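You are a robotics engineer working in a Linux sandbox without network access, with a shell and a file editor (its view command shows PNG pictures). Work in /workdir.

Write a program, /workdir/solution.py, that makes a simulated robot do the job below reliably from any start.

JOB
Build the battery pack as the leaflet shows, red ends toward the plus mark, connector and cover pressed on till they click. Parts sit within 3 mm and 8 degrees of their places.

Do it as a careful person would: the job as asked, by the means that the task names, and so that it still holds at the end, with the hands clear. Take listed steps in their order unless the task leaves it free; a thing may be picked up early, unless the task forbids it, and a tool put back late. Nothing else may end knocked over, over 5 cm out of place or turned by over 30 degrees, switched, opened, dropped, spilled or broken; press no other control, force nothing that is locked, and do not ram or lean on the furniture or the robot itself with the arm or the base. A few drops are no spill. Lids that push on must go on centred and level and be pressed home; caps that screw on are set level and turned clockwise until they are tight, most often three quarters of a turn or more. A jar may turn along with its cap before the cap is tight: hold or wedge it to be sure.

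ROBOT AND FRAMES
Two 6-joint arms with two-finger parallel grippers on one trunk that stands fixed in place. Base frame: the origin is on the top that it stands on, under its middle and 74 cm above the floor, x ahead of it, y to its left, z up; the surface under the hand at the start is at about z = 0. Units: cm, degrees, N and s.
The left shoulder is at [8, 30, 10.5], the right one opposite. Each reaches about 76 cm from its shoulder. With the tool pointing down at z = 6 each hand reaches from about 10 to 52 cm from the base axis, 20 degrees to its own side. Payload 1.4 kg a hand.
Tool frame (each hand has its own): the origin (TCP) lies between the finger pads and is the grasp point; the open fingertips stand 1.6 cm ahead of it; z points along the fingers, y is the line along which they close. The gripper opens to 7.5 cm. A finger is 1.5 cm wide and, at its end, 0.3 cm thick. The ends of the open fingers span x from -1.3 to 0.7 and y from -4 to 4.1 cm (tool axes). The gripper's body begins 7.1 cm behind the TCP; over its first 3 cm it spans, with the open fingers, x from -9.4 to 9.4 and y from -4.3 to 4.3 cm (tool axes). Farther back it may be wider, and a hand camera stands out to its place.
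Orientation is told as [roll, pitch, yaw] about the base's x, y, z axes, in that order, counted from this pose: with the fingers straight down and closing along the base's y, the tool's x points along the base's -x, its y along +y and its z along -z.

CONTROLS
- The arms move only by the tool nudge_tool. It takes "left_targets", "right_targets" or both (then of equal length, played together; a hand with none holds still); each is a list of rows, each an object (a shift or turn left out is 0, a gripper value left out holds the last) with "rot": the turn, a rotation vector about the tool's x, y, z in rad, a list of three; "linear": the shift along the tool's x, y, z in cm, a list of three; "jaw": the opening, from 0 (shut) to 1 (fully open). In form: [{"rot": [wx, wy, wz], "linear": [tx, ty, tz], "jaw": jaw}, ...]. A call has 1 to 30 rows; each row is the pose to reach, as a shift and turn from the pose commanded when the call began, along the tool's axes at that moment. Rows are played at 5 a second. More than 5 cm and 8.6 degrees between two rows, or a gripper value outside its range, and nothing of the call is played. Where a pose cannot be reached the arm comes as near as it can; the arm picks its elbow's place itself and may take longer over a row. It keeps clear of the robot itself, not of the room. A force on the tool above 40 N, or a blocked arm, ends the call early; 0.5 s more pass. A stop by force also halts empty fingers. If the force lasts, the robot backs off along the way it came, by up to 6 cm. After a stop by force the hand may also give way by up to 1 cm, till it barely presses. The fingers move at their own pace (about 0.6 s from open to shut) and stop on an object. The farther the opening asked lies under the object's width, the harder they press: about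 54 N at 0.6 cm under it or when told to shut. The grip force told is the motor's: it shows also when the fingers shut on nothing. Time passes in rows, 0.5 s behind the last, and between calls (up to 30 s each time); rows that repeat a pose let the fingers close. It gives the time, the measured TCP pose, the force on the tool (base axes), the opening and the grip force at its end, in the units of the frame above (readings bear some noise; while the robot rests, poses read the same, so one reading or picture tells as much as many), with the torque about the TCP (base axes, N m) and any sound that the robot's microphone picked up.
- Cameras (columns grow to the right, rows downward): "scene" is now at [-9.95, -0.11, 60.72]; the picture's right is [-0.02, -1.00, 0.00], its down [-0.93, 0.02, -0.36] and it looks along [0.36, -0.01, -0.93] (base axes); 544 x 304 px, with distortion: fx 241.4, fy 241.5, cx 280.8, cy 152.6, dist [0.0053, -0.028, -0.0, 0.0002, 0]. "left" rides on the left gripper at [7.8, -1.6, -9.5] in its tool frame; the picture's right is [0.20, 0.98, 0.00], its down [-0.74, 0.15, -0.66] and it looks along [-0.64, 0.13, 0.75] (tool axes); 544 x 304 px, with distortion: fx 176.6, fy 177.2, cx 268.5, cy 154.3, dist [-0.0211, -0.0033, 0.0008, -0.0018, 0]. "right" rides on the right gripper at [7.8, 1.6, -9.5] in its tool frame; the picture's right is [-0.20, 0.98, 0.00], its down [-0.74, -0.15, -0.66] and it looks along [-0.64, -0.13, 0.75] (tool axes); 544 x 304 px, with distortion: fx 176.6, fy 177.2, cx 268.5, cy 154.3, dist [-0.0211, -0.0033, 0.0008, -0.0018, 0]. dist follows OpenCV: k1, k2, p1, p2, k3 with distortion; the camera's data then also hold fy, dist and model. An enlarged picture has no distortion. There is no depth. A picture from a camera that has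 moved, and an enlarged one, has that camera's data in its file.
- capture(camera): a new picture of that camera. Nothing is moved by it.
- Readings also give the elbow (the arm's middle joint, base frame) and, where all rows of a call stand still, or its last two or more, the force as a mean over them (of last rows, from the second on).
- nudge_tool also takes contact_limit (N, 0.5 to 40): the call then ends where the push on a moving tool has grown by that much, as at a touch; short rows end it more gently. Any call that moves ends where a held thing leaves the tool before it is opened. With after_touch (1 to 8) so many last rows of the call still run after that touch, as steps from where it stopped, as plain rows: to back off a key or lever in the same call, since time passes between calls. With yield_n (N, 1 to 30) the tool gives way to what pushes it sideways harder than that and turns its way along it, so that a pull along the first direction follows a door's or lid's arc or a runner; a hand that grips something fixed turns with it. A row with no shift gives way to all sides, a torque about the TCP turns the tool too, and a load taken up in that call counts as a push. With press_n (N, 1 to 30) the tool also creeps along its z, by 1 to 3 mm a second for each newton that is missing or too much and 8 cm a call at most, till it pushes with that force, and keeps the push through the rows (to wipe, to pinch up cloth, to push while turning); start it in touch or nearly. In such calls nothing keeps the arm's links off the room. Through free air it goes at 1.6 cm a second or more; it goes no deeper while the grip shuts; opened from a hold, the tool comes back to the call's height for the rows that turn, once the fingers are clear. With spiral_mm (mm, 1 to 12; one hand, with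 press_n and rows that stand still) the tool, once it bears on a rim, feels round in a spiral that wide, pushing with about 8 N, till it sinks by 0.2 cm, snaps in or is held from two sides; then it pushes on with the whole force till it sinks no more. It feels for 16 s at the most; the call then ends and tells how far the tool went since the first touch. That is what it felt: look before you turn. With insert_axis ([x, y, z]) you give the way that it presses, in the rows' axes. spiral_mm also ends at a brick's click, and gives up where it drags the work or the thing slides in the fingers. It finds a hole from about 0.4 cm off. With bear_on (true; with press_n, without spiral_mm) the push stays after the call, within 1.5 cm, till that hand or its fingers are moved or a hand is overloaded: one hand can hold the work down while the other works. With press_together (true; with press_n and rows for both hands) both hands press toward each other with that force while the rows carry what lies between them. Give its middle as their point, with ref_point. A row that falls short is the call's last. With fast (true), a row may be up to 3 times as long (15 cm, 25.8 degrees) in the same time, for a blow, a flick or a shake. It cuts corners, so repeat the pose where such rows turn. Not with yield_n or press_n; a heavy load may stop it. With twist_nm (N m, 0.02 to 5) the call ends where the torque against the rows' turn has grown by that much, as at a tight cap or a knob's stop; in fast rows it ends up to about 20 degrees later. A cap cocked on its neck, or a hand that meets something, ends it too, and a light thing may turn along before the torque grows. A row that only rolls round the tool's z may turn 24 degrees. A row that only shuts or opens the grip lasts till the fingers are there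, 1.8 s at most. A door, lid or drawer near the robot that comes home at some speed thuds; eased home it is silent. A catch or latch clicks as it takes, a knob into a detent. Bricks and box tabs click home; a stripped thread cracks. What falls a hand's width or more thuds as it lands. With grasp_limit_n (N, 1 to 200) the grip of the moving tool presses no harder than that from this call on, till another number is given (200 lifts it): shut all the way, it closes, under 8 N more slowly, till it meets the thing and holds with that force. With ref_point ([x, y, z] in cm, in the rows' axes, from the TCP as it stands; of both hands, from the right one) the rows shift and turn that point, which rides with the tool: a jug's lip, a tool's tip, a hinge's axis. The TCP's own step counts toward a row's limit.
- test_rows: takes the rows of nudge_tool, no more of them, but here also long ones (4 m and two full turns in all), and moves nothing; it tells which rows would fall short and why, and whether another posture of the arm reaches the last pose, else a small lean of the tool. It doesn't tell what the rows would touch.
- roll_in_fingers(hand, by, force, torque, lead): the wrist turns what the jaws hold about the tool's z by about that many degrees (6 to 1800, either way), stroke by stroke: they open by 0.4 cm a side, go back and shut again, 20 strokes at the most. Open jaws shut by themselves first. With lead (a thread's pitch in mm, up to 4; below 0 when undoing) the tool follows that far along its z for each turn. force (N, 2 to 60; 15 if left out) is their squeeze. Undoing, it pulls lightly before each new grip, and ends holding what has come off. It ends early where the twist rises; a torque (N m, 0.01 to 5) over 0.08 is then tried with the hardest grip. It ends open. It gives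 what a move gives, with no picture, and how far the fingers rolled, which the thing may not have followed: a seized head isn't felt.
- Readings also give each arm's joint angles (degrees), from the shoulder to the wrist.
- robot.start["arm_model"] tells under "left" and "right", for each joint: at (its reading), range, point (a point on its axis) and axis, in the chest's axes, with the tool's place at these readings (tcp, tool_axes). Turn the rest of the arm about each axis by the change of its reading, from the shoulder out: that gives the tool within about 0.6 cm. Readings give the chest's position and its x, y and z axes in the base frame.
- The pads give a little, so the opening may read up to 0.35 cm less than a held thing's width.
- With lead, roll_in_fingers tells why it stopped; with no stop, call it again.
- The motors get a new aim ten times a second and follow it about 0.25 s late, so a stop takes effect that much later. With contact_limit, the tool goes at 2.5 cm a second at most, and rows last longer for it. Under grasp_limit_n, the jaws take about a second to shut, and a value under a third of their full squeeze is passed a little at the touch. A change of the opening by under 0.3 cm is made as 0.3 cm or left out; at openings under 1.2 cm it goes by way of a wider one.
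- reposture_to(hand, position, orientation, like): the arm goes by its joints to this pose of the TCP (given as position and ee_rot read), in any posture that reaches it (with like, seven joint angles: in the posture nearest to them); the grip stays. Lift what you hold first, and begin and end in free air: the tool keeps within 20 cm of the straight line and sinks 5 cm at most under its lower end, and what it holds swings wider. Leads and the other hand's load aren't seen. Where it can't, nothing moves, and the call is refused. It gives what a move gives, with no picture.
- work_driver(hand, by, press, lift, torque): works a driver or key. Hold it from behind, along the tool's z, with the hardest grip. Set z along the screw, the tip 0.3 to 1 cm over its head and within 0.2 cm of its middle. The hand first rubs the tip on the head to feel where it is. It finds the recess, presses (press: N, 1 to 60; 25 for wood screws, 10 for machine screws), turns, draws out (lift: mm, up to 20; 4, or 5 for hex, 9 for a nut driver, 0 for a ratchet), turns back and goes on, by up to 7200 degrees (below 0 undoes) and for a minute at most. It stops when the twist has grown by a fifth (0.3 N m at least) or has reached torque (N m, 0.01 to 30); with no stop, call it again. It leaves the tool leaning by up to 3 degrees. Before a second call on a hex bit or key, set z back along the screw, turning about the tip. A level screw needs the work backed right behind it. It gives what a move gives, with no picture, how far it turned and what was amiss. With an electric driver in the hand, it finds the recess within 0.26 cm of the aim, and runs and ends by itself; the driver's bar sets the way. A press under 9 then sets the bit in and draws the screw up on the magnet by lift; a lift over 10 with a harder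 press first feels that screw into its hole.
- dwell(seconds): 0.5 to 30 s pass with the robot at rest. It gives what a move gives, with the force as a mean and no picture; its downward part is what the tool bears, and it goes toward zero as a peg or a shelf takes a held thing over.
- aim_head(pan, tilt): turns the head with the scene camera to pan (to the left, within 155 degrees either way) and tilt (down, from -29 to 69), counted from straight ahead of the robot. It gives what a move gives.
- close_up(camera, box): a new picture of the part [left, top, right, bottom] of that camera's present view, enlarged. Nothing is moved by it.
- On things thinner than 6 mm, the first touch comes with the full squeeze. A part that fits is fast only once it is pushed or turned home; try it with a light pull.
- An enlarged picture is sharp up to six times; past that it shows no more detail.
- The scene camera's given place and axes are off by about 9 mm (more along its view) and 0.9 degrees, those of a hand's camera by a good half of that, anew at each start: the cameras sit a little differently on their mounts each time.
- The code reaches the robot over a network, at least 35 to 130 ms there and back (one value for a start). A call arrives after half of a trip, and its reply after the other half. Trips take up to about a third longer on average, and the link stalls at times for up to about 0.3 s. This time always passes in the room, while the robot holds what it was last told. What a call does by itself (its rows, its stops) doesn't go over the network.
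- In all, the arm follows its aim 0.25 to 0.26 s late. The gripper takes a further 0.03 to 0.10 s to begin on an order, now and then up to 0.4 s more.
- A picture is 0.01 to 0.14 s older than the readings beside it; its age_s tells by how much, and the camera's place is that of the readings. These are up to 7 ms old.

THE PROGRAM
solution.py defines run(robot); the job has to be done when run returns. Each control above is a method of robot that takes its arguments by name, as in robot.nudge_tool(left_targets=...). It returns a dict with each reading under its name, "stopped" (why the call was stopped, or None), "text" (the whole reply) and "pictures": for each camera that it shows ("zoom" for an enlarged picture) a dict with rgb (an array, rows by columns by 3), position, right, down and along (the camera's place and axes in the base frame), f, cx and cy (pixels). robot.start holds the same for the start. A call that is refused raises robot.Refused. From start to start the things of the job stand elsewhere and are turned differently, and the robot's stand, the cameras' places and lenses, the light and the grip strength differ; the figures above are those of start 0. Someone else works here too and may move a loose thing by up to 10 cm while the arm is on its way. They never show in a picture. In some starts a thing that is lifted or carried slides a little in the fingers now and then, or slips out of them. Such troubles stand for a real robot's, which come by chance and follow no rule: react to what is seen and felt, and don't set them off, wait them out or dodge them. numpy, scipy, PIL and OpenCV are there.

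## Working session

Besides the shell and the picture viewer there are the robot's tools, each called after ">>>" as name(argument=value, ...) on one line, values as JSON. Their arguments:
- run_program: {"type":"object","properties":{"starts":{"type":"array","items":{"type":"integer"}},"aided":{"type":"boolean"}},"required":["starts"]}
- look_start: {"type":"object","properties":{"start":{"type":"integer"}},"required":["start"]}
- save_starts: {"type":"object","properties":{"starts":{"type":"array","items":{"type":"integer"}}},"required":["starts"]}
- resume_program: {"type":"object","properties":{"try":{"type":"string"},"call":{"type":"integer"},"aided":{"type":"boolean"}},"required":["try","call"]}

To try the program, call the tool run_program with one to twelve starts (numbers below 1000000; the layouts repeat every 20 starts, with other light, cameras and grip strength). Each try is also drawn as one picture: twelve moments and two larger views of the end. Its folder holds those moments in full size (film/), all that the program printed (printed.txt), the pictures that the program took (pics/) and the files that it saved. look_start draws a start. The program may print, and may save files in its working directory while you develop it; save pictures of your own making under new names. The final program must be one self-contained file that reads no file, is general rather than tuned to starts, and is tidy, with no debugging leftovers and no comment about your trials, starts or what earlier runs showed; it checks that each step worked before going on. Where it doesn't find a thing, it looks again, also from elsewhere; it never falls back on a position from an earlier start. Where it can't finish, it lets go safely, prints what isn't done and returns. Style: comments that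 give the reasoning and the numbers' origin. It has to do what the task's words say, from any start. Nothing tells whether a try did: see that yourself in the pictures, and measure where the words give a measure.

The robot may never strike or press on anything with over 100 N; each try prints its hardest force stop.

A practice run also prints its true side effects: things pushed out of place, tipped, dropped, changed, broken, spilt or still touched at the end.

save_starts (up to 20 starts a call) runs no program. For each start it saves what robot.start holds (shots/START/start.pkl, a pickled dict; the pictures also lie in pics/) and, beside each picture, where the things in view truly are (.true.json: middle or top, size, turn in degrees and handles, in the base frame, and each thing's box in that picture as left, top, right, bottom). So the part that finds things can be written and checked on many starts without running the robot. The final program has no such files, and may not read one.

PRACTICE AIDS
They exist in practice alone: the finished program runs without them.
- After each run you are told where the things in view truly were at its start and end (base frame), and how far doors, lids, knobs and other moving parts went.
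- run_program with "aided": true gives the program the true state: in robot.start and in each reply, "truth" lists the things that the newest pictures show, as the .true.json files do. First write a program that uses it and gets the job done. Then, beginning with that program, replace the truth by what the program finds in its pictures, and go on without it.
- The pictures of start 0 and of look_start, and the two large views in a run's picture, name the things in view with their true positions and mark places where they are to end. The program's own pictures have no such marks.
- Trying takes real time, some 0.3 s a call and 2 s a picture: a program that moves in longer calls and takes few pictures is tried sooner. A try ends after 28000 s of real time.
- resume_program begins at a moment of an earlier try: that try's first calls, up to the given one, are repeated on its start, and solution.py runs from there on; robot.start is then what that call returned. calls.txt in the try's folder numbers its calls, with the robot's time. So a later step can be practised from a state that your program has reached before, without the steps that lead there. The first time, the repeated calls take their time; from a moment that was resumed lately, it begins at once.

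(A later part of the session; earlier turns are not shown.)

```bash
cd /workdir; wc -l dev/src/*.py; cat mk.sh; cat dev/src/00_head.py dev/src/10_shapes.py
```

```text
   80 dev/src/00_head.py
  249 dev/src/10_shapes.py
  239 dev/src/20_vision.py
  168 dev/src/25_search.py
  278 dev/src/30_arm.py
  650 dev/src/40_job.py
 1664 total
#!/bin/bash
cd /workdir; if [ "$1" = final ]; then cat dev/src/*.py > solution.py; else cat dev/src/*.py dev/hooks.py $1 > solution.py; fi; python3 -m py_compile solution.py
"""Builds the battery pack: board, four contact plates, six cells, connector, cover.

The seats leave about half a millimetre of play and the arms are read some millimetres
wrong, so nothing is placed by the readings alone. Shape models of the jig and the parts
are fitted to the edges in enlarged pictures; the hand camera then tells where the held
part stands over its seat, and the arm is corrected until both agree.

All poses are 4 x 4 matrices in the jig's frame: origin on the table under the middle of
the case, z up, y along the case toward the minus mark. Units: cm, degrees, N.
"""
import functools
import itertools
import re

import cv2
import numpy as np
from scipy.optimize import linear_sum_assignment
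from scipy.spatial import ConvexHull
from scipy.spatial.transform import Rotation

X, Y, Z = np.eye(3)
HERE = np.eye(4)
inv = np.linalg.inv
norm = np.linalg.norm


class Trouble(Exception):
    """A step didn't come out as it should."""


# ---------------------------------------------------------------------------- geometry

def frame(at=(0, 0, 0), axes=np.eye(3)):
    """The pose (or stack of poses) with this origin and these axes as columns."""
    pose = np.tile(np.eye(4), np.broadcast_shapes(np.shape(at)[:-1], np.shape(axes)[:-2]) + (1, 1))
    pose[..., :3, :3], pose[..., :3, 3] = axes, at
    return pose


def turn(vector):
    """The pose that turns by this rotation vector."""
    return frame(axes=Rotation.from_rotvec(np.radians(vector)).as_matrix())


def carry(pose, points):
    """Points of a pose's frame, told in the frame around it."""
    if pose.ndim == 3:
        return points @ pose[:, :3, :3].transpose(0, 2, 1) + pose[:, None, :3, 3]
    return points @ pose[:3, :3].T + pose[:3, 3]


def shifted(pose, by):
    """The pose moved by a vector of the frame around it."""
    return frame(by) @ pose


def displaced(step, pivot):
    """The motion that shifts by step[:3] and turns by step[3:], in and about a pivot pose."""
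    return pivot @ frame(step[:3]) @ turn(step[3:]) @ inv(pivot)


def between(a, b):
    """Shift and turn, in the outer frame's axes, that bring pose a to pose b."""
    turning = Rotation.from_matrix((b @ inv(a))[..., :3, :3]).as_rotvec(degrees=True)
    return np.concatenate([b[..., :3, 3] - a[..., :3, 3], turning], -1)


def moved(pose, step):
    """The pose shifted and turned (about its own origin) in the outer frame's axes."""
    step = np.asarray(step, float)
    return frame(pose[..., :3, 3] + step[..., :3], (turn(step[..., 3:]) @ pose)[..., :3, :3])


def unit(v):
    return v / np.maximum(norm(v, axis=-1, keepdims=True), 1e-9)


def angle(a, b):
    return np.degrees(np.arccos(np.clip(unit(a) @ unit(b), -1, 1)))


# ------------------------------------------------------------------------------ shapes

# Colours of upward faces as the cameras show them, with the table counted as 1, 1, 1.
TABLE, WHITE, STEEL = (1, 1, 1), (1.15, 1.2, 1.3), (1, 1, 1.05)
BLACK, DARK, PINK = (.33, .34, .38), (.2, .2, .22), (1.08, .84, 1.01)
JIG_BLUE, BLUE, RED = (.2, .6, 1), (.35, .5, 1.04), (1.02, .32, .31)
TEAL, GREEN, YELLOW, OCHRE = (.32, .85, .85), (.33, .58, .44), (1.15, .88, .25), (.6, .45, .13)


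class Solid:
    """A convex piece of one colour, its edges rounded by radius.

    A print lies flat on another piece and hides nothing; a plain piece shows its outline only.
    """

    def __init__(self, corners, colour, radius=0., is_print=False, plain=False):
        corners = np.array(corners, float)
        self.corners, self.colour = corners, np.array(colour, float)
        self.radius, self.is_print, self.plain = radius, is_print, plain or is_print
        hull = ConvexHull(corners)
        _, first, face = np.unique(np.round(hull.equations, 4) + 0., axis=0,
                                   return_index=True, return_inverse=True)
        self.planes, face = hull.equations[first], face.ravel()
        self.triangles, self.normals = corners[hull.simplices], hull.equations[:, :3]
        self.edges = []         # both ends and the normals of both faces
        for i, (triangle, neighbours) in enumerate(zip(hull.simplices, hull.neighbors)):
            for k, j in enumerate(neighbours):
                if face[i] < face[j]:
                    self.edges.append([*corners[np.delete(triangle, k)],
                                       self.planes[face[i], :3], self.planes[face[j], :3]])


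def box(x, y, z, colour, **options):
    return Solid(list(itertools.product(x, y, z)), colour, **options)


def centred(size, colour, **options):
    return box(*[(-s / 2, s / 2) for s in size], colour, **options)


def prism(axis, span, middle, radius, colour, sides=24, **options):
    """A cylinder along one axis; middle holds its other two coordinates."""
    ring = [(middle[0] + radius * np.cos(a), middle[1] + radius * np.sin(a))
            for a in np.linspace(0, 2 * np.pi, sides, endpoint=False)]
    return Solid([np.insert(p, axis, s) for p in ring for s in span], colour, **options)


def rod(a, b, radius):
    """A rough cylinder between two points."""
    along = unit(np.subtract(b, a))
    across = unit(np.cross(along, (.6, .7, .4)))
    ring = radius * Rotation.from_rotvec(np.arange(8)[:, None] * np.pi / 4 * along).apply(across)
    return Solid(np.vstack([a + ring, b + ring]), BLACK)


class Shape:
    """A rigid thing made of solids."""

    def __init__(self, solids):
        self.solids, self.bulk = solids, [s for s in solids if not s.is_print]
        corners = np.vstack([s.corners for s in self.bulk])
        self.low, self.high = corners.min(0), corners.max(0)
        self.size = self.high - self.low
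        self.box = np.array(list(itertools.product(*zip(self.low, self.high))))
        most = max(len(s.planes) for s in self.bulk)
        self.planes = np.array([np.resize(s.planes, (most, 4)) for s in self.bulk], np.float32)
        self.colours = np.array([s.colour for s in self.bulk])
        ordered = self.bulk + [s for s in solids if s.is_print]
        self.edges = np.array([e for s in ordered for e in s.edges])
        self.owner = np.array([i for i, s in enumerate(ordered) for _ in s.edges])
        self.edge_colour = np.array([s.colour for s in ordered])[self.owner]
        self.edge_radius = np.array([s.radius for s in ordered])[self.owner]
        self.edge_plain = np.array([s.plain for s in ordered])[self.owner]

    def skin(self):
        """Points spread evenly over the outside: places, normals, colours, area of each."""
        triangles = np.vstack([s.triangles for s in self.solids])
        normals = np.vstack([s.normals for s in self.solids])
        colours = np.array([s.colour for s in self.solids for _ in s.triangles])
        sides = triangles[:, 1:] - triangles[:, :1]
        areas = np.cumsum(norm(np.cross(sides[:, 0], sides[:, 1]), axis=1)) / 2
        count = 900
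        face = np.searchsorted(areas, (np.arange(count) + .5) / count * areas[-1])
        share = np.arange(count)[:, None] * (.7549, .5698) % 1         # an even sequence
        share = np.where(share.sum(1, keepdims=True) > 1, 1 - share, share)
        points = triangles[face, 0] + np.einsum("nk,nki->ni", share, sides[face])
        lifted = np.c_[points + .002 * normals[face], np.ones(count)]
        bare = np.all([(lifted @ s.planes.T).max(1) > 0 for s in self.solids], 0)
        return points[bare], normals[face][bare], colours[face][bare], areas[-1] / count

    def clearance(self, pose, points, far=3.):
        """How far points lie outside the shape; from `far` on, outside its box."""
        local = carry(inv(pose), points)
        room = np.maximum(self.low - local, local - self.high).max(-1)
        near = room < far
        inside = local[near].astype(np.float32)
        room[near] = np.min([(inside @ s[:, :3].T + s[:, 3]).max(1) for s in self.planes], 0)
        return room

    def cast(self, pose, eye, rays, skip=None):
        """Distance, colour and normal where rays meet the shape; skip names a solid for each ray."""
        depth, (colour, normal) = np.full(len(rays), np.inf), np.zeros((2, len(rays), 3))
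        eye, rays = carry(inv(pose), eye), rays @ pose[:3, :3] + 1e-9
        ends = (np.array([self.low, self.high])[:, None] - eye) / rays
        near = np.flatnonzero(np.maximum(ends.min(0).max(1), 0) <= ends.max(0).min(1))
        if not len(near):
            return depth, colour, normal
        solids, faces, _ = self.planes.shape
        flat = self.planes.transpose(1, 0, 2).reshape(-1, 4)
        slope = (flat[:, :3] @ rays[near].T.astype(np.float32)).reshape(faces, solids, -1)
        slope[slope == 0] = 1e-9
        meet = -(flat @ np.append(eye, 1).astype(np.float32)).reshape(faces, solids, 1) / slope
        entries = np.where(slope < 0, meet, -np.inf)
        enter, leave = entries.max(0), np.where(slope > 0, meet, np.inf).min(0)
        enter[(enter > leave) | (enter < 0)] = np.inf
        index = np.arange(len(near))
        if skip is not None:
            own = skip[near] < solids
            enter[skip[near][own], index[own]] = np.inf
        solid = enter.argmin(0)
        normal[near] = self.planes[solid, entries[:, solid, index].argmax(0), :3] @ pose[:3, :3].T
        depth[near], colour[near] = enter[solid, index], self.colours[solid]
        return depth, colour, normal


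def lit(colour, normal, rays=None, ground=None):
    """The light comes from above: upright faces show about half as bright. Seen at a
    grazing angle a face mirrors the shaded ground behind it (Schlick's rule)."""
    colour = colour * (.5 + .5 * np.clip(normal[:, 2:], -.3, 1))
    if ground is None:
        return colour
    mirrored = (1 - np.abs(np.sum(normal * rays, 1, keepdims=True))) ** 5
    return colour + mirrored * (.8 * ground - colour)


# The jig and the case, measured from enlarged pictures taken all round them.
JIG_TOP, FLOOR, RIM = 1.02, 1.2, 2.1
RIB_X, CHANNEL_PITCH, PLATE_PITCH = -.372, 2.2, 7.1
BOARD_X, SOCKET_Y, SOCKET_RIM = 2.4, -12.35, 1.7


def rib(x, y, top=RIM, lead=(1, 1, 1, 1)):
    """A wall of the case, with a lead-in of 0.09 x 0.14 on its -x, +x, -y, +y sides."""
    x, y, cut = sorted(x), sorted(y), .09 * np.array(lead)
    crest = (x[0] + cut[0], x[1] - cut[1]), (y[0] + cut[2], y[1] - cut[3]), (top,)
    return Solid([*itertools.product(x, y, (FLOOR, top - .14)), *itertools.product(*crest)], BLACK)


def jig_shape():
    ink = (JIG_TOP, JIG_TOP + .003)
    solids = [box((-5.08, 4.35), (-14.49, 14.49), (0, JIG_TOP), JIG_BLUE, radius=.25, plain=True),
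              box((-4.77, -3.37), (-11.453, -9.853), ink, RED, is_print=True),
              box((-3.946, -3.546), (10.257, 11.091), ink, WHITE, is_print=True),
              box((-2.95, 2.95), (-13.25, 11.2), (JIG_TOP, FLOOR), BLACK),
              box((1.975, 2.105), (-10.9, 10.9), (FLOOR, 1.88), BLACK)]
    solids += [prism(2, ink, (x, y), .304, STEEL, sides=16, is_print=True)
               for x in (-4.518, 3.785) for y in (-13.92, 13.92)]
    for x in RIB_X + CHANNEL_PITCH * np.arange(-1, 2):
        for y in PLATE_PITCH * np.arange(-1, 2):
            solids.append(rib((x - .154, x + .154), (y - 3.312, y + 3.312)))
    for s in (-1, 1):
        inward = (s > 0, s < 0)
        solids += [rib((2.7 * s, 2.95 * s), (-11.2, 11.2), lead=inward + (0, 0)),
                   rib((-2.7, 2.7), (10.9 * s, 11.2 * s), lead=(0, 0) + inward),
                   rib((2.105, 2.7), (6.06 * s, 6.675 * s), lead=(0, 0) + inward)]
        for t in (-1, 1):
            solids += [rib((1.2 * s, 1.8 * s), SOCKET_Y + t * np.array([.636, .848]),
                           SOCKET_RIM, (0, 0, t > 0, t < 0)),
                       rib((1.835 * s, 2.047 * s), SOCKET_Y + t * np.array([.3, .6]),
                           SOCKET_RIM, inward + (0, 0))]
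    return Shape(solids)


# Every part has its origin in its middle, x along its length and z up as it is built in;
# the fingers close along its y. The red end of a cell and of the cover is at +x.

def board_shape():
    chips = [box((x - w / 2, x + w / 2), (-.225, .225), (-h / 2, h / 2), DARK, radius=.02)
             for x, w, h in ((0, 1.2, 1), (2.4, .7, .6), (-2.4, .7, .6), (4.5, .9, .5), (-4.5, .9, .5))]
    return Shape([centred((12, .2, 1.8), GREEN, radius=.03), *chips])


def plate_shape(colour):
    return Shape([centred((4.5, .34, 1.8), colour, radius=.04),
                  centred((3.4, .39, .7), STEEL, plain=True)])


def cell_shape():
    return Shape([prism(0, (-3.2, 2.1), (0, 0), .91, TEAL),
                  prism(0, (2.1, 3.145), (0, 0), .91, RED),
                  prism(0, (3.145, 3.25), (0, 0), .38, STEEL, plain=True),
                  prism(0, (-3.22, -3.2), (0, 0), .65, STEEL, plain=True)])


def connector_shape():
    slots = [box((x - .046, x + .046), (-.44, .44), (.8, .805), OCHRE, is_print=True)
             for x in .45 * np.arange(-3, 4)]
    return Shape([centred((3.6, 1.2, 1.6), YELLOW, radius=.1, plain=True), *slots])


def cover_shape():
    return Shape([centred((22.4, 5.89, 1.2), BLACK, radius=.04, plain=True),
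                  box((-8, 4.03), (-2.005, 2.005), (.6, .605), WHITE, is_print=True),
                  box((8.02, 10.03), (-2.51, 2.51), (.6, .605), RED, is_print=True)])


JIG = jig_shape()
TABLE_TOP = Shape([box((-200, 200), (-200, 200), (-1, 0), TABLE)]), HERE


# The hand in its tool frame, measured from its own camera's pictures at several openings.
TIP, TIP_X = 1.6, (-.85, .25)


def finger_section(side, gap, height, inner, outer):
    """Corners of a finger at a height over its tip; the far edge leans back by 41 degrees."""
    return [(x, side * (gap / 2 + y + .03 * height), TIP - height)
            for x in (TIP_X[0] - .87 * height, TIP_X[1] + .01 * height) for y in (inner, outer)]


@functools.lru_cache(64)
def fingers_shape(gap):
    solids = []
    for side in (-1, 1):
        for start, end, radius in (((.08, 0, .15), (6.6, 0, .15), 0),               # pad
                                   ((0, .1, .31), (6.6, .1, 1.23), .07),            # blade
                                   ((2.76, .12, .7), (6.6, .12, 2.15), .07)):       # root
            solids.append(Solid(finger_section(side, gap, *start) + finger_section(side, gap, *end),
                                BLACK, radius=radius, plain=True))
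    return Shape(solids)


def hand_points(gap):
    """Points on the fingers' outside, and on the gripper's body, camera and wrist."""
    fingers = [np.linspace(*finger_section(side, gap, height, 0, thick)[1::2], 5)
               for side in (-1, 1) for height, thick in ((0, .31), (.6, .41), (1.2, .52), (2, .65),
                                                         (2.76, .78), (4.5, 1.4), (6.6, 2.15))]
    ring = turn(np.arange(0, 360, 30)[:, None] * Z)[:, :3, 0]
    body = [ring * radius + (-4.4, 0, z) for radius, z in ((5, -7.1), (5.5, -12), (7, -17), (5, -24))]
    body.append(list(itertools.product((-9.4, .6, 6.5, 9.4), (-3.5, 0, 3.5), (-7.6, -11))))
    return np.vstack(fingers), np.vstack(body)


# The head's mast and the arms' feet, in the base frame.
ROBOT = Shape([prism(2, (0, 1.5), (0, 0), 5.7, BLACK, 12), rod((0, 0, 0), (-4, 0, 30), 3.6),
               *[rod((6, y, 0), (6, y, 14), 5.5) for y in (-30, 30)],
               *[box((2.3, 9.7), (y - 10.2, y + 10.2), (0, .8), BLACK) for y in (-30, 30)]])
```

```bash
cd /workdir; cat dev/src/30_arm.py
```

```text
# -------------------------------------------------------------------------------- arms

JOINTS = [0, 1, 3, 4, 5, 6]         # the third of the seven readings belongs to no joint
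FULL_GAP, WIDE = 7.5, 7.2
# Joints 2 to 5 with the hand pointing down, 12 cm up and 24 or 15 cm from the arm's base.
DRAWN_IN = np.array([[2.6, 103, 74.3, 90], [-17.2, 120.3, 76.9, 90]])
PARKED = np.r_[-65, DRAWN_IN[0], 0]         # swung outward, clear of the head's view


def skew(vectors):
    return np.cross(np.eye(3), vectors[..., None, :])


class Linkage:
    """An arm's joints as the robot reads them. Works on whole stacks of poses."""

    def __init__(self, start, side):
        model, chest = start["arm_model"][side], start["chest position"]
        self.at, self.range, self.points, axes = (
            np.array(model[key])[JOINTS] for key in ("at", "range", "point", "axis"))
        self.points, self.axes = self.points + chest, unit(axes)
        self.tool = frame(np.add(model["tcp"], chest),
                          Rotation.from_matrix(np.transpose(model["tool_axes"])).as_matrix())

    def forward(self, joints):
        """The tool's poses, and their shift and turn for a degree of each joint."""
        change = np.radians(joints - self.at)[..., None, None]
        cross = skew(self.axes)
        links = np.tile(np.eye(4), joints.shape + (1, 1))
        links[..., :3, :3] += np.sin(change) * cross + (1 - np.cos(change)) * (cross @ cross)
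        links[..., :3, 3] = self.points - (links[..., :3, :3] @ self.points[..., None])[..., 0]
        for i in range(1, 6):
            links[:, i] = links[:, i - 1] @ links[:, i]
        poses = links[:, 5] @ self.tool
        axes = (links[..., :3, :3] @ self.axes[..., None])[..., 0]
        points = (links[..., :3, :3] @ self.points[..., None])[..., 0] + links[..., :3, 3]
        shifts = np.radians(np.cross(axes, poses[:, None, :3, 3] - points))
        return poses, np.concatenate([shifts, axes], 2).transpose(0, 2, 1)

    def inverse(self, goals):
        """Joint angles for the goals, and the degrees left to the nearest joint's end
        (below 0 where a goal is out of reach)."""
        offset = goals[:, :2, 3] - self.points[0, :2]
        bearing = np.degrees(np.arctan2(offset[:, 1], offset[:, 0]))
        yaw = np.degrees(np.arctan2(-goals[:, 0, 1], goals[:, 1, 1]))
        joints = np.tile([0., 25, 85, 60, 90, 0], (len(goals), 1))
        sense = np.sign(self.axes[0, 2])        # the left arm is the right one's mirror image
        joints[:, 0], joints[:, 5] = sense * bearing, sense * ((bearing - yaw + 180) % 360 - 180)
        weight = np.array([1, 1, 1, .3, .3, .3])        # a degree counts as 3 mm
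        for _ in range(25):
            poses, jacobian = self.forward(joints)
            miss, jacobian = between(poses, goals) * weight, jacobian * weight[:, None]
            back = jacobian.transpose(0, 2, 1)
            step = np.linalg.solve(back @ jacobian + 1e-4 * np.eye(6), back @ miss[..., None])
            step = step[..., 0] / np.maximum(1, np.abs(step).max(1) / 15)
            joints = np.clip(joints + step, *self.range.T)
            if np.abs(step).max() < 1e-3:
                break
        room = np.minimum(joints - self.range[:, 0], self.range[:, 1] - joints).min(1)
        return joints, np.where(norm(miss, axis=1) < .02, room, -1)


class Arm:
    """One arm: where its hand truly is, and how to bring it somewhere."""

    # What the readings may be off by: the base's place, each joint's zero, the hand's seat
    # on the wrist, and the sag of the three lifting joints for 30 cm of reach.
    DOUBT = np.r_[1.5, 1.5, .2, 1.5, 1, 1.5, 3, 2.5, 2.5, .4, .4, .3, .7, .7, 1, .5, .5, .5]
    PLAY = np.array([.07, .07, .07, .15, .15, .15])         # left over by the gears' play

    def __init__(self, rig, side):
        self.rig, self.side = rig, side
        self.linkage = Linkage(rig.readings, side)
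        self.commanded = self.read
        self.mount = inv(self.read) @ camera_pose(rig.readings["pictures"][side])
        self.stiffness, self.evidence = np.diag(1 / self.DOUBT ** 2), np.zeros(len(self.DOUBT))
        self.last_joints, self.last_rest = self.joints, np.zeros(6)
        self.load = self.grip = None        # the held part, and its pose in the tool frame
        self.met_jig = False

    # -- readings

    def reading(self, name):
        return self.rig.readings[f"{self.side}_{name}"]

    @property
    def read(self):
        axes = Rotation.from_euler("xyz", self.reading("ee_rot"), degrees=True).as_matrix()
        return frame(self.reading("position"), axes @ np.diag([-1, 1, -1]))

    @property
    def joints(self):
        return np.array(self.reading("joint angles"))[JOINTS]

    @property
    def gap(self):
        return self.reading("finger_gap")

    def grips(self, width):
        """The pads give by up to 0.35 cm, and empty fingers shut to nothing."""
        return max(width - .4, .05) < self.gap < width + .25

    # -- from readings to the truth and back

    def error_terms(self, joints):
        poses, jacobian = self.linkage.forward(joints)
        seat = np.zeros_like(jacobian)
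        seat[:, :3, :3] = seat[:, 3:, 3:] = poses[:, :3, :3]
        reach = norm(poses[:, :2, 3] - self.linkage.points[0, :2], axis=1)[:, None, None]
        base = np.broadcast_to(np.eye(6, 3), (len(joints), 6, 3))
        return np.concatenate([base, jacobian, seat, jacobian[..., 1:4] * (reach / 30 - 1)], 2)

    def error(self, joints):
        """Shift and turn from the read to the true hand. What the fitted terms left
        unexplained at the last look still holds nearby."""
        near = np.exp(-.5 * np.sum(((joints - self.last_joints) / 15) ** 2, 1))
        fitted = np.linalg.solve(self.stiffness, self.evidence)
        return self.error_terms(joints) @ fitted + near[:, None] * self.last_rest

    def learn(self, true_hand):
        """Takes in where a look at the jig has shown the hand to be."""
        joints = self.joints[None]
        terms, seen = self.error_terms(joints)[0], between(self.read, inv(self.rig.base) @ true_hand)
        # A second look from the same posture tells nothing new about the terms.
        if not self.evidence.any() or norm(joints - self.last_joints) > 6:
            self.stiffness += terms.T @ (terms / self.PLAY[:, None] ** 2)
            self.evidence += terms.T @ (seen / self.PLAY ** 2)
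        self.last_joints = joints[0]
        self.last_rest = seen - terms @ np.linalg.solve(self.stiffness, self.evidence)

    def move_origin(self, by):
        """Takes in that the TCP lies elsewhere than thought, seen from the hand's camera."""
        self.mount = frame(-by) @ self.mount
        self.evidence += self.stiffness[:, 9:12] @ by       # the terms of the hand's seat

    @property
    def hand(self):
        return self.rig.base @ moved(self.read, self.error(self.joints[None])[0])

    @property
    def fingers(self):
        return fingers_shape(round(max(self.gap, 0), 2)), self.hand

    @property
    def limbs(self):
        """The arm's rough bulk, for what it hides from the head's camera."""
        wrist = carry(self.read, np.array([[-4.4, 0, -24], [-2, 0, -2]]))
        ends = [self.linkage.points[1], np.array(self.reading("elbow")), *wrist]
        return Shape([rod(a, b, 7) for a, b in zip(ends, ends[1:])]), self.rig.base

    def look(self, points=None, zoom=1.):
        return self.rig.look(self.side, self.hand @ self.mount, points, zoom)

    def hands_at(self, joints):
        return self.rig.base @ moved(self.linkage.forward(joints)[0], self.error(joints))

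    def solve(self, hands):
        """Readings, joint angles and room to the joints' ends with the hand at these poses."""
        readings = goals = inv(self.rig.base) @ hands
        joints, room = self.linkage.inverse(goals)
        for _ in range(2):
            readings = moved(goals, -self.error(joints))
            joints, room = self.linkage.inverse(readings)
        return readings, joints, room

    # -- moving

    def rows(self, poses, longest=(4.5, 8)):
        """Poses on straight lines from the commanded pose through the given ones."""
        rows = [self.commanded]
        for pose in poses:
            start, step = rows[-1], between(rows[-1], pose)
            count = int(np.ceil(max(norm(step[:3]) / longest[0], norm(step[3:]) / longest[1], 1)))
            rows += [moved(start, step * (i + 1) / count) for i in range(count)]
        return rows[1:]

    def targets(self, rows, gap=None):
        jaw = {} if gap is None else {"jaw": float(np.clip(gap / FULL_GAP, 0, 1))}
        steps = between(np.eye(4), inv(self.commanded) @ np.array(rows))
        return {f"{self.side}_targets": [
            {"linear": step[:3].tolist(), "rot": np.radians(step[3:]).tolist(), **jaw}
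            for step in steps]}

    def play(self, poses, gap=None, longest=(4.5, 8), **options):
        """Commands read poses; true if nothing stopped the arm short of the last one."""
        rows = self.rows(poses, longest)
        while rows:
            batch, rows = rows[:30], rows[30:]
            reply = self.rig.call("nudge_tool", **self.targets(batch, gap), **options)
            short = re.search(r"as far as the arm can:([^(]*)", reply["text"])
            if reply["stopped"] or short and str(len(batch)) in re.findall(r"\d+", short[1]):
                self.relax()
                return False
            self.commanded = batch[-1]
        return True

    def relax(self):
        """Commands the pose that is read. That takes the force off whatever the hand bears
        on; and after a press or a stop it is the only way to know the command again."""
        self.commanded = self.read
        try:
            self.rig.call("reposture_to", hand=self.side, position=self.reading("position"),
                          orientation=self.reading("ee_rot"), like=self.reading("joint angles"))
        except self.rig.robot.Refused:
            pass

    def set_gap(self, gap, **options):
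        self.play([self.commanded] * 2, gap, **options)

    def shift(self, by, gap=None, **options):
        """A straight move from the commanded pose."""
        return self.play([shifted(self.commanded, np.asarray(by) @ self.rig.base[:3, :3])],
                         gap, **options)

    def trim(self, hand, tolerance=.05):
        """Brings the hand exactly to a pose nearby.

        A joint sticks up to 0.5 degrees short of its aim and then jumps, so the aim is
        moved on by most of what is missing till the readings agree.
        """
        goal = self.solve(hand[None])[0][0]
        lead = between(goal, self.commanded)
        for attempt in range(7):
            miss = between(self.read, goal)
            if norm(miss[:2]) < tolerance and abs(miss[2]) < .18 and norm(miss[3:]) < .45:
                break
            lead = np.clip(lead + .7 * miss, -.6, .6) if attempt or norm(miss[:3]) < .6 else 0 * miss
            if not self.play([moved(goal, lead)] * 2, longest=(.8, 4)):
                raise Trouble("the hand was stopped short of its place")


class Rig:
    """The robot: its calls, its newest readings and its cameras."""

    def __init__(self, robot):
        self.robot, self.readings = robot, dict(robot.start)
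        self.cameras = robot.start["pictures"]
        self.tints = {name: table_colour(picture) for name, picture in self.cameras.items()}
        self.base, self.latched = HERE, False
        self.arms = [Arm(self, side) for side in ("left", "right")]

    def call(self, name, **arguments):
        reply = getattr(self.robot, name)(**arguments)
        self.readings.update(reply)
        # A catch snaps as it takes and pops as it lets go.
        for sound in re.findall("snap|click|pop", "".join(re.findall("heard:.*", reply["text"]))):
            self.latched = sound != "pop"
        return reply

    def look(self, camera, pose=None, points=None, zoom=1.):
        """A view from the camera at this pose, enlarged round the points (or all over)."""
        wide = self.cameras[camera]
        size = np.array(wide["rgb"].shape[1::-1], float)
        low, high, extent = np.zeros(2), size, size / zoom
        boxes = [[*low, *high]] if points is None and zoom > 1 else []
        if points is not None:
            local = carry(inv(pose), points)
            flat = np.clip(local[:, :2] / np.maximum(local[:, 2:], .1), -1.8, 1.8)
            flat *= 1 + wide["dist"][0] * np.sum(flat ** 2, 1, keepdims=True)
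            pixels = np.clip(wide["f"] * flat + (wide["cx"], wide["cy"]), 0, size)
            low, high = pixels.min(0), pixels.max(0)
        # As few tiles as cover it, overlapping by a twentieth.
        count = np.ceil(np.maximum((high - low) / extent - .05, .01) / .95 - 1e-6).astype(int)
        places = [(a + b) / 2 + (np.arange(n) - (n - 1) / 2) * .95 * e - e / 2
                  for a, b, n, e in zip(low, high, count, extent)]
        for corner in itertools.product(*places):
            corner = np.clip(corner, 0, size - extent)
            boxes.append([*corner, *(corner + extent)])
        tiles = [self.call("close_up", camera=camera, box=list(map(float, box)))["pictures"]["zoom"]
                 for box in boxes]
        picture = stitched(tiles)
        pixels = picture["rgb"][::5, ::5].reshape(-1, 3) / self.tints[camera]
        bare = pixels[(norm(chroma(pixels), axis=1) < .06) & (pixels[:, 1] > .7), 1]
        level = np.percentile(bare, 65) if len(bare) > len(pixels) / 20 else 1.2
        return View(picture, self.tints[camera] * level,
                    self.base @ camera_pose(tiles[0]) if pose is None else pose)
```

```bash
cd /workdir; sed -n 1,330p dev/src/40_job.py
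```

```text
# ------------------------------------------------------------------------------- parts

SAFE = 4.6          # what travels stays this high; the pack reaches to 3.3
# Where a part is tried, along and across its seat; the lead-ins catch 0.12 to each side.
TAPS = [(0, 0), (0, 0), (-.14, 0), (.14, 0), (0, .16), (0, -.16), (-.28, 0), (.28, 0),
        (-.14, .16), (.14, -.16), (-.14, -.16), (.14, .16)]
TABLE_GRID = np.moveaxis(np.mgrid[-30:16, -40:41, :1][..., 0], 0, -1).astype(float)
HALF_TURN = turn(180 * Z)


class Kind:
    """A sort of part: how to know it, hold it and set it in.

    depth: how far the fingertips reach down its sides. slides: places for them along it,
    toward the camera, the best first. entry: the height that its foot has to clear.
    proud: felt to stay higher than this over its seat, it has caught on a wall.
    """

    def __init__(self, name, shape, key, depth, slides, entry, proud, keyed=False):
        self.name, self.shape, self.key, self.entry, self.proud = name, shape, key, entry, proud
        self.turns = [HERE] if keyed else [HERE, HALF_TURN]
        self.width, self.halo = shape.size[1], Shape([centred(shape.size + .4, WHITE)])
        holds = [(yaw, slide, .5 * rank) for yaw in (0, 180) for rank, slide in enumerate(slides)]
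        if shape.size[0] < 5:       # a short part can be shifted about by its ends, too
            holds += [(90, 0, 1), (-90, 0, 1)]
        grasps, costs = [], []
        for (yaw, slide, cost), lean in itertools.product(holds, (0, 8, -8, 16, -16, 25, -25, 34, -34)):
            # Leaning about the closing line gains reach; the tip's lower corner keeps its depth.
            height = shape.high[2] - depth + np.ptp(TIP_X) / 2 * abs(np.sin(np.radians(lean)))
            grasps.append(turn(yaw * Z) @ frame((slide, 0, height), np.diag([1, -1, -1]))
                          @ turn(lean * Y) @ frame((-np.mean(TIP_X), 0, -TIP)))
            costs.append(cost + (lean / 14) ** 2)
        self.grasps, self.costs = np.array(grasps), np.array(costs)
        self.endwise = np.abs(self.grasps[:, 0, 1]) > .5

    def span(self, grasp):
        """The part's size between the fingers."""
        return np.abs(grasp[:3, 1]) @ self.shape.size

    def opening(self, grasp):
        """Wide enough to clear the lugs and cradles that parts stand in."""
        return min(self.span(grasp) + 2.2, WIDE)

    def raised(self, poses, height=SAFE):
        """The poses with the part's foot at a height."""
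        foot = carry(poses, self.shape.box)[..., 2].min(-1)
        return shifted(poses, np.maximum(height - foot, 0)[..., None] * Z)


class Part:
    def __init__(self, kind, pose):
        self.kind, self.pose = kind, pose
        self.home = pose            # where it last stood free


BOARD = Kind("board", board_shape(), GREEN, .72, (0, 2.4, -2.4, 4.5, -4.5), RIM, .5)
PLATES = {name: Kind(f"{name} plate", plate_shape(colour), colour, .72, (0, .6, -.6), RIM, .5)
          for name, colour in (("blue", BLUE), ("white", WHITE), ("red", RED))}
CELL = Kind("cell", cell_shape(), TEAL, 1.22, (0, .8, -.8), FLOOR + 1.8, .85, keyed=True)
CONNECTOR = Kind("connector", connector_shape(), YELLOW, .7, (0, .5, -.5), SOCKET_RIM, .4)
COVER = Kind("cover", cover_shape(), RED, .85, (0, 2, 4, -2, 6), FLOOR + 1.8, .6, keyed=True)

# The leaflet's steps, each with its parts and their seats. The plus mark is at -y.
TO_PLUS = turn(-90 * Z)
STEPS = [
    [Part(BOARD, frame((BOARD_X, 0, FLOOR + .9)) @ TO_PLUS)],
    [Part(PLATES[name], frame((-.365, PLATE_PITCH * place, FLOOR + .9)))
     for name, place in (("blue", 1.5), ("white", .5), ("white", -.5), ("red", -1.5))],
    [Part(CELL, frame((RIB_X + CHANNEL_PITCH * x, PLATE_PITCH * y, FLOOR + .9)) @ TO_PLUS)
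     for x in (.5, -.5) for y in (1, 0, -1)],
    [Part(CONNECTOR, frame((0, SOCKET_Y, FLOOR + .8)))],
    [Part(COVER, frame((0, 0, RIM + .6)) @ TO_PLUS)],
]


def things(parts):
    return [(part.kind.shape, part.pose) for part in parts]


def around(shape, pose, margin):
    return carry(pose, shape.box + margin * np.sign(shape.box))


# --------------------------------------------------------------------------------- job

class Job:
    def __init__(self, robot):
        self.rig = Rig(robot)
        self.open = [seat for step in STEPS for seat in step]
        self.loose, self.built = [], []
        self.pads, self.leaflets = [], []
        self.clearings = None       # the bare table round each point of TABLE_GRID
        self.busy = None
        self.head_mount = None      # from the head camera's read pose to its true one
        self.failures = []          # arms and hand poses that have gone wrong
        self.phantoms = []          # parts that a close look didn't find where they seemed to be

    def others(self, *but):
        """Everything on the table that is known."""
        return [(JIG, HERE), *self.pads, *things(p for p in self.loose + self.built if p not in but)]

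    @property
    def tall(self):
        return [*self.leaflets, (ROBOT, self.rig.base)]

    # -- looking

    def find_jig(self, view):
        """Fixes the frame on the jig, and learns the head camera's mount from it."""
        search, told = Search(view, [TABLE_TOP]), view.pose
        search.hide([arm.limbs for arm in self.rig.arms])
        found = search.find(JIG, JIG_BLUE, lambda p: norm(p, axis=1) < 75)
        if not found or found[0][1] < .6:
            raise Trouble("the jig isn't to be seen")
        fit = Fit(JIG, found[0][0], [view], [], (.7, .7, 1, .03, .03, 1.5), reaches=(14, 6, 2.5))
        # The camera's own place is the less sure one: the jig stands on the table.
        sight = fit.pose[:3, 3] - view.eye
        self.rig.base = inv(shifted(fit.pose, -sight * fit.pose[2, 3] / sight[2]))
        view.pose = inv(fit.pose) @ told
        self.head_mount = inv(self.rig.base @ told) @ view.pose
        self.pads, self.leaflets = list(search.pads()), list(search.leaflets())

    def survey(self):
        """Looks over the table with the head's camera."""
        self.park()
        self.rig.call("aim_head", pan=0, tilt=60)
        view = self.rig.look("scene", zoom=2.85)
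        if self.head_mount is None:
            self.find_jig(view)
        else:
            view.pose = view.pose @ self.head_mount
        self.loose = []
        self.clearings = self.collect(view, [arm.limbs for arm in self.rig.arms]).clearings(TABLE_GRID)

    def fit_loose(self, kind, guess, view, others, doubt=1):
        """Fits a part that rests on its foot; the long cover may lie aslant on a mat's edge."""
        spread = (.3, .3, .3, .03, 1.5, 2) if kind is COVER else (.2, .2, .003, .03, .2, 3)
        reach = max(doubt * view.f / norm(guess[:3, 3] - view.eye) / 2, 5)
        return Fit(kind.shape, guess, [view], others, np.multiply(spread, (doubt, doubt, 1, 1, 1, 1)),
                   guess, (reach, max(reach / 3, 4), 2.5))

    def identify(self, search, kind, region, others):
        """Fits of a kind in a view, the surest first. Their merit is the share of colour
        times the share of edges that fit: true ones reach 0.27, look-alikes 0.23."""
        found = []
        # Shade can hide a white plate's end, so plates are also tried farther along.
        slides = (0, 1, -1, 2, -2) if kind.key == WHITE else (0,)
        for pose, share in search.find(kind.shape, kind.key, region)[:9]:
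            fit = max((self.fit_loose(kind, guess, search.view, others)
                       for guess in pose @ frame(np.outer(slides, X))), key=lambda fit: fit.quality)
            found.append((share * fit.quality, fit))
        note("   identify", kind.name, [(round(float(m), 2), *p.pose[:2, 3].round(1).tolist()) for m, p in found])
        return sorted(found, key=lambda f: -f[0])

    def collect(self, view, hidden):
        """Adds the parts that are still wanted and that a view shows."""
        search = Search(view, [TABLE_TOP, *self.pads])
        search.hide([*hidden, (JIG, HERE), *self.tall, *things(self.built)])
        # Large parts first: their red and white is then not taken for a plate's.
        for kind in (COVER, CELL, BOARD, CONNECTOR, *PLATES.values()):
            search.hide([(p.kind.halo, p.pose) for p in self.loose])
            count = sum(p.kind is kind for p in self.open) - sum(p.kind is kind for p in self.loose)
            if count > 0:
                self.loose += [
                    Part(kind, fit.pose) for merit, fit in self.identify(search, kind, self.near_work, self.others())
                    if merit > .24 + .1 * sum(p.kind is kind and norm(between(p.pose, fit.pose)[:3]) < 3
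                                              for p in self.phantoms)][:count]
        return search

    def comb(self, kind):
        """Looks for a part with the hands' cameras, from all round each arm's foot."""
        for arm, swing in itertools.product(self.rig.arms, (130, 90, 50, 10, -30)):
            self.take_turn(arm)
            self.swing(arm, np.r_[swing, DRAWN_IN[1], 0])
            self.collect(arm.look(zoom=1.9), [arm.fingers, *[a.limbs for a in self.rig.arms if a is not arm]])
            if any(part.kind is kind for part in self.loose):
                return
        raise Trouble(f"no {kind.name} is to be seen")

    def near_work(self, points):
        return (norm(points, axis=1) < 46) & (carry(inv(self.rig.base), points)[:, 0] > -8)

    def calibrate(self, arm):
        """Finds where the hand's camera sits, from the fingers in its picture."""
        for gap, spread, reaches in ((7., (.4, .4, .3, .5, .5, .5), (40, 16, 6, 3)),
                                     (1.5, (.1, .1, .05, .1, .1, .1), (8, 3))):
            arm.set_gap(gap)
            shape, hand = arm.fingers
            view = arm.look(carry(hand, np.array(list(itertools.product(
                (-3, 1.5), (-gap / 2 - 2, gap / 2 + 2), (-3, 2.5))))), 2.3)
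            fit = Fit(shape, hand, [view], self.others(), spread, frame(hand[:3, 3]), reaches)
            if fit.quality < .3:
                raise Trouble("the fingers aren't to be made out")
            arm.mount = inv(fit.pose) @ view.pose

    def anchor(self, arm, view):
        """Corrects a hand camera's view by the jig in it; gives the hand's true pose."""
        for spread, reaches in (((.3, .3, .3, 1, 1, 1), (16, 6, 3)), ((.05,) * 3 + (.3,) * 3, (2.5,))):
            hand = view.pose @ inv(arm.mount)
            held = [(arm.load.kind.shape, hand @ arm.grip)] if arm.load else []
            fit = Fit(JIG, HERE, [view], [(arm.fingers[0], hand), *held, *self.others()[1:]],
                      spread, frame(hand[:3, 3]), reaches)
            view.pose = inv(fit.pose) @ view.pose
        if fit.quality < .25:
            raise Trouble("the jig isn't to be made out")
        return view.pose @ inv(arm.mount)

    def sight_jig(self, arm, view):
        arm.learn(self.anchor(arm, view))

    def touch_jig(self, arm):
        """Pictures tell the fingers' distance from the camera to 3 mm only. A look while
        they stand on the case's floor tells it better."""
        poses = np.array([seat.pose for seat in STEPS[2]])
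        cost = self.efforts(arm, CELL, CELL.grasps, poses, []) + CELL.costs
        place, grasp = np.unravel_index(cost.argmin(), cost.shape)
        hand = poses[place] @ CELL.grasps[grasp]
        self.travel(arm, shifted(hand, 3 * Z), 0)
        self.sight_jig(arm, self.look_at_tips(arm))
        arm.trim(shifted(hand, .8 * Z), .1)
        arm.shift(-2.4 * Z, longest=(.4, 8))
        view = self.look_at_tips(arm)
        hand = self.anchor(arm, view)
        tip = min(carry(hand, hand_points(0)[0]), key=lambda point: point[2])
        ray = tip - view.eye
        note("   touch", round(tip[2] - FLOOR, 2))
        if abs(tip[2] - FLOOR) < .6:
            arm.move_origin(ray / ray[2] * (FLOOR - tip[2]) @ hand[:3, :3])
        arm.relax()
        self.rise(arm)

    def meet_jig(self, arm):
        """An arm's first looks at the jig, from three postures, teach it its errors."""
        stands = np.array([frame((x, y, 10)) @ turn(yaw * Z) @ turn((180 + lean) * Y)
                           for x, y, yaw, lean in itertools.product(
                               (-12, -4, 0), (-9, 0, 9), range(-90, 91, 30), (0, -15, -30))])
        cameras = stands @ arm.mount
        cost = np.array([angle(c[:3, 2], -c[:3, 3]) for c in cameras]) / 10
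        # The black fingers are measured at the first stand, clear of the black case and cover.
        eyes, tips = cameras[:, None, :3, 3], carry(stands, np.array([(0, 0, TIP), (-3, 0, -2)]))
        ground = eyes + (tips - eyes) * eyes[..., 2:] / (eyes - tips)[..., 2:]
        dark = [(JIG, HERE), *things(p for p in self.loose if p.kind is COVER)]
        shaded = np.min([shape.clearance(pose, ground).min(1) for shape, pose in dark], 0) < 4
        for first in (True, False, False):
            _, joints, room = arm.solve(stands)
            best = np.argmin(cost + 100 * (room < 6) + 20 * first * shaded)
            self.travel(arm, stands[best])
            if first:
                self.calibrate(arm)
                view = arm.look()
                found = Search(view, [TABLE_TOP]).find(JIG, JIG_BLUE, lambda p: norm(p, axis=1) < 20)
                if not found:
                    raise Trouble("the hand's camera doesn't see the jig")
                view = arm.rig.look(arm.side, inv(found[0][0]) @ view.pose, around(JIG, HERE, 1), 1.8)
                view.pose = inv(Fit(JIG, HERE, [view], [], (.4, .4, .6, 3, 3, 2),
                                    reaches=(24, 10, 4)).pose) @ view.pose
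            else:
                view = arm.look(around(JIG, HERE, 0), 1.8)
            self.sight_jig(arm, view)
            cost += 6 * np.exp(-(norm(joints - joints[best], axis=1) / 50) ** 2)
        self.touch_jig(arm)
        arm.met_jig = True

    def sight_part(self, arm, part, view):
        """Finds a loose part's pose anew in a view of the hand's camera: by its colours, and
        by its edges alone, as a face in the arm's shadow loses its colour."""
        kind, before, others = part.kind, part.pose, [arm.fingers, *self.others(part)]
        search = Search(view, [TABLE_TOP, *self.pads])
        search.hide([arm.fingers])
        fits = [fit for _, fit in self.identify(search, kind, lambda p: kind.shape.clearance(before, p) < 2, others)]
        fit = max([*fits[:1], self.fit_loose(kind, before, view, others, 2.5)], key=lambda fit: fit.quality)
        note("   sighted", [round(f.quality, 2) for f in (*fits[:1], fit)], between(before, fit.pose))
        if fit.quality < .35:
            self.phantoms.append(part)
            raise Trouble(f"the {kind.name} isn't where it was")
        part.pose = max((fit.pose @ t for t in kind.turns), key=lambda p: p[:3, 0] @ before[:3, 0])
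        if norm(between(before, part.pose) / (2.5, 2.5, 2.5, 15, 15, 15)) > 1:
            raise Trouble(f"the {kind.name} has been moved")

    def sight_load(self, arm, view, spread):
        """Finds how the held part sits, within a spread about the fingertips. One view tells
        little of its depth and pitch; they are changed only if that fits far better."""
        kind, pose = arm.load.kind, arm.hand @ arm.grip
        closing, up = arm.hand[:3, 1], pose[:3, 2]
        pivot = frame(carry(arm.hand, (TIP - .3) * Z), np.c_[np.cross(closing, up), closing, up])
        slid, fit = (Fit(kind.shape, pose, [view], [arm.fingers, *self.others()], spread, pivot, (10, 4, 2.5))
                     for spread in ((.3, .002, .3, .02, 3, .02), spread))
        note("   load q%.2f q%.2f" % (fit.quality, slid.quality), fit.step[:6], slid.step[:6], "SLID" * int(slid.quality > fit.quality + .2))
        if slid.quality > fit.quality + .2:
            fit = slid
        if fit.quality < .1:
            raise Trouble(f"the {kind.name} isn't to be made out in the fingers")
        arm.grip = inv(arm.hand) @ fit.pose

    def look_at_tips(self, arm):
        """One picture of the fingertips, the held part's near half and what lies round them."""
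        half = min(arm.load.kind.shape.size[0] / 2, 5.5) if arm.load else 3
        return arm.look(carry(arm.hand, np.array([(half + 1, 0, 2), (-1, 0, 2)])), 2.)

    # -- planning

    def efforts(self, arm, kind, grasps, poses, obstacles):
        """What each grasp costs at each pose; without end where it can't be had."""
        hands = (poses[:, None] @ grasps).reshape(-1, 4, 4)
        above = (kind.raised(poses)[:, None] @ grasps).reshape(-1, 4, 4)
        readings, joints, room = arm.solve(np.vstack([hands, above]))
        room = room.reshape(2, -1).min(0)
        cost = np.where(room > 3, np.maximum(10 - room, 0) / 4, np.inf)
        # With the elbow bent by over 135 degrees the gripper comes close to its own arm.
        cost += np.maximum(joints[:len(hands), 2] - 135, 0) / 2
        for failed, hand in self.failures:
            if failed is arm:
                cost += 5 * np.exp(-np.sum((between(hands, hand) / (3, 3, 3, 25, 25, 25)) ** 2, 1))
        able = np.flatnonzero(np.isfinite(cost))
        fingers, body = (np.array(points)[able % len(grasps)]
                         for points in zip(*[hand_points(kind.opening(grasp)) for grasp in grasps]))
        for at, points, keep, group in (
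                (hands, fingers, .4, [*obstacles, *self.leaflets]),
                (hands, body, 1.5, [*obstacles, *self.leaflets, TABLE_TOP]),
                (readings, np.hstack([fingers, body]), 1., [(ROBOT, HERE)])):
            points = carry(at[able], points)
            clear = np.min([shape.clearance(pose, points, 1.5).min(1) for shape, pose in group], 0)
            cost[able] += np.where(clear > keep - 1, 12 * np.maximum(keep - clear, 0), np.inf)
        return cost.reshape(len(poses), -1)

    def clear_places(self, part):
        """Poses in which a part could stand on the bare table, the nearest to the jig first."""
        shape = part.kind.shape
```

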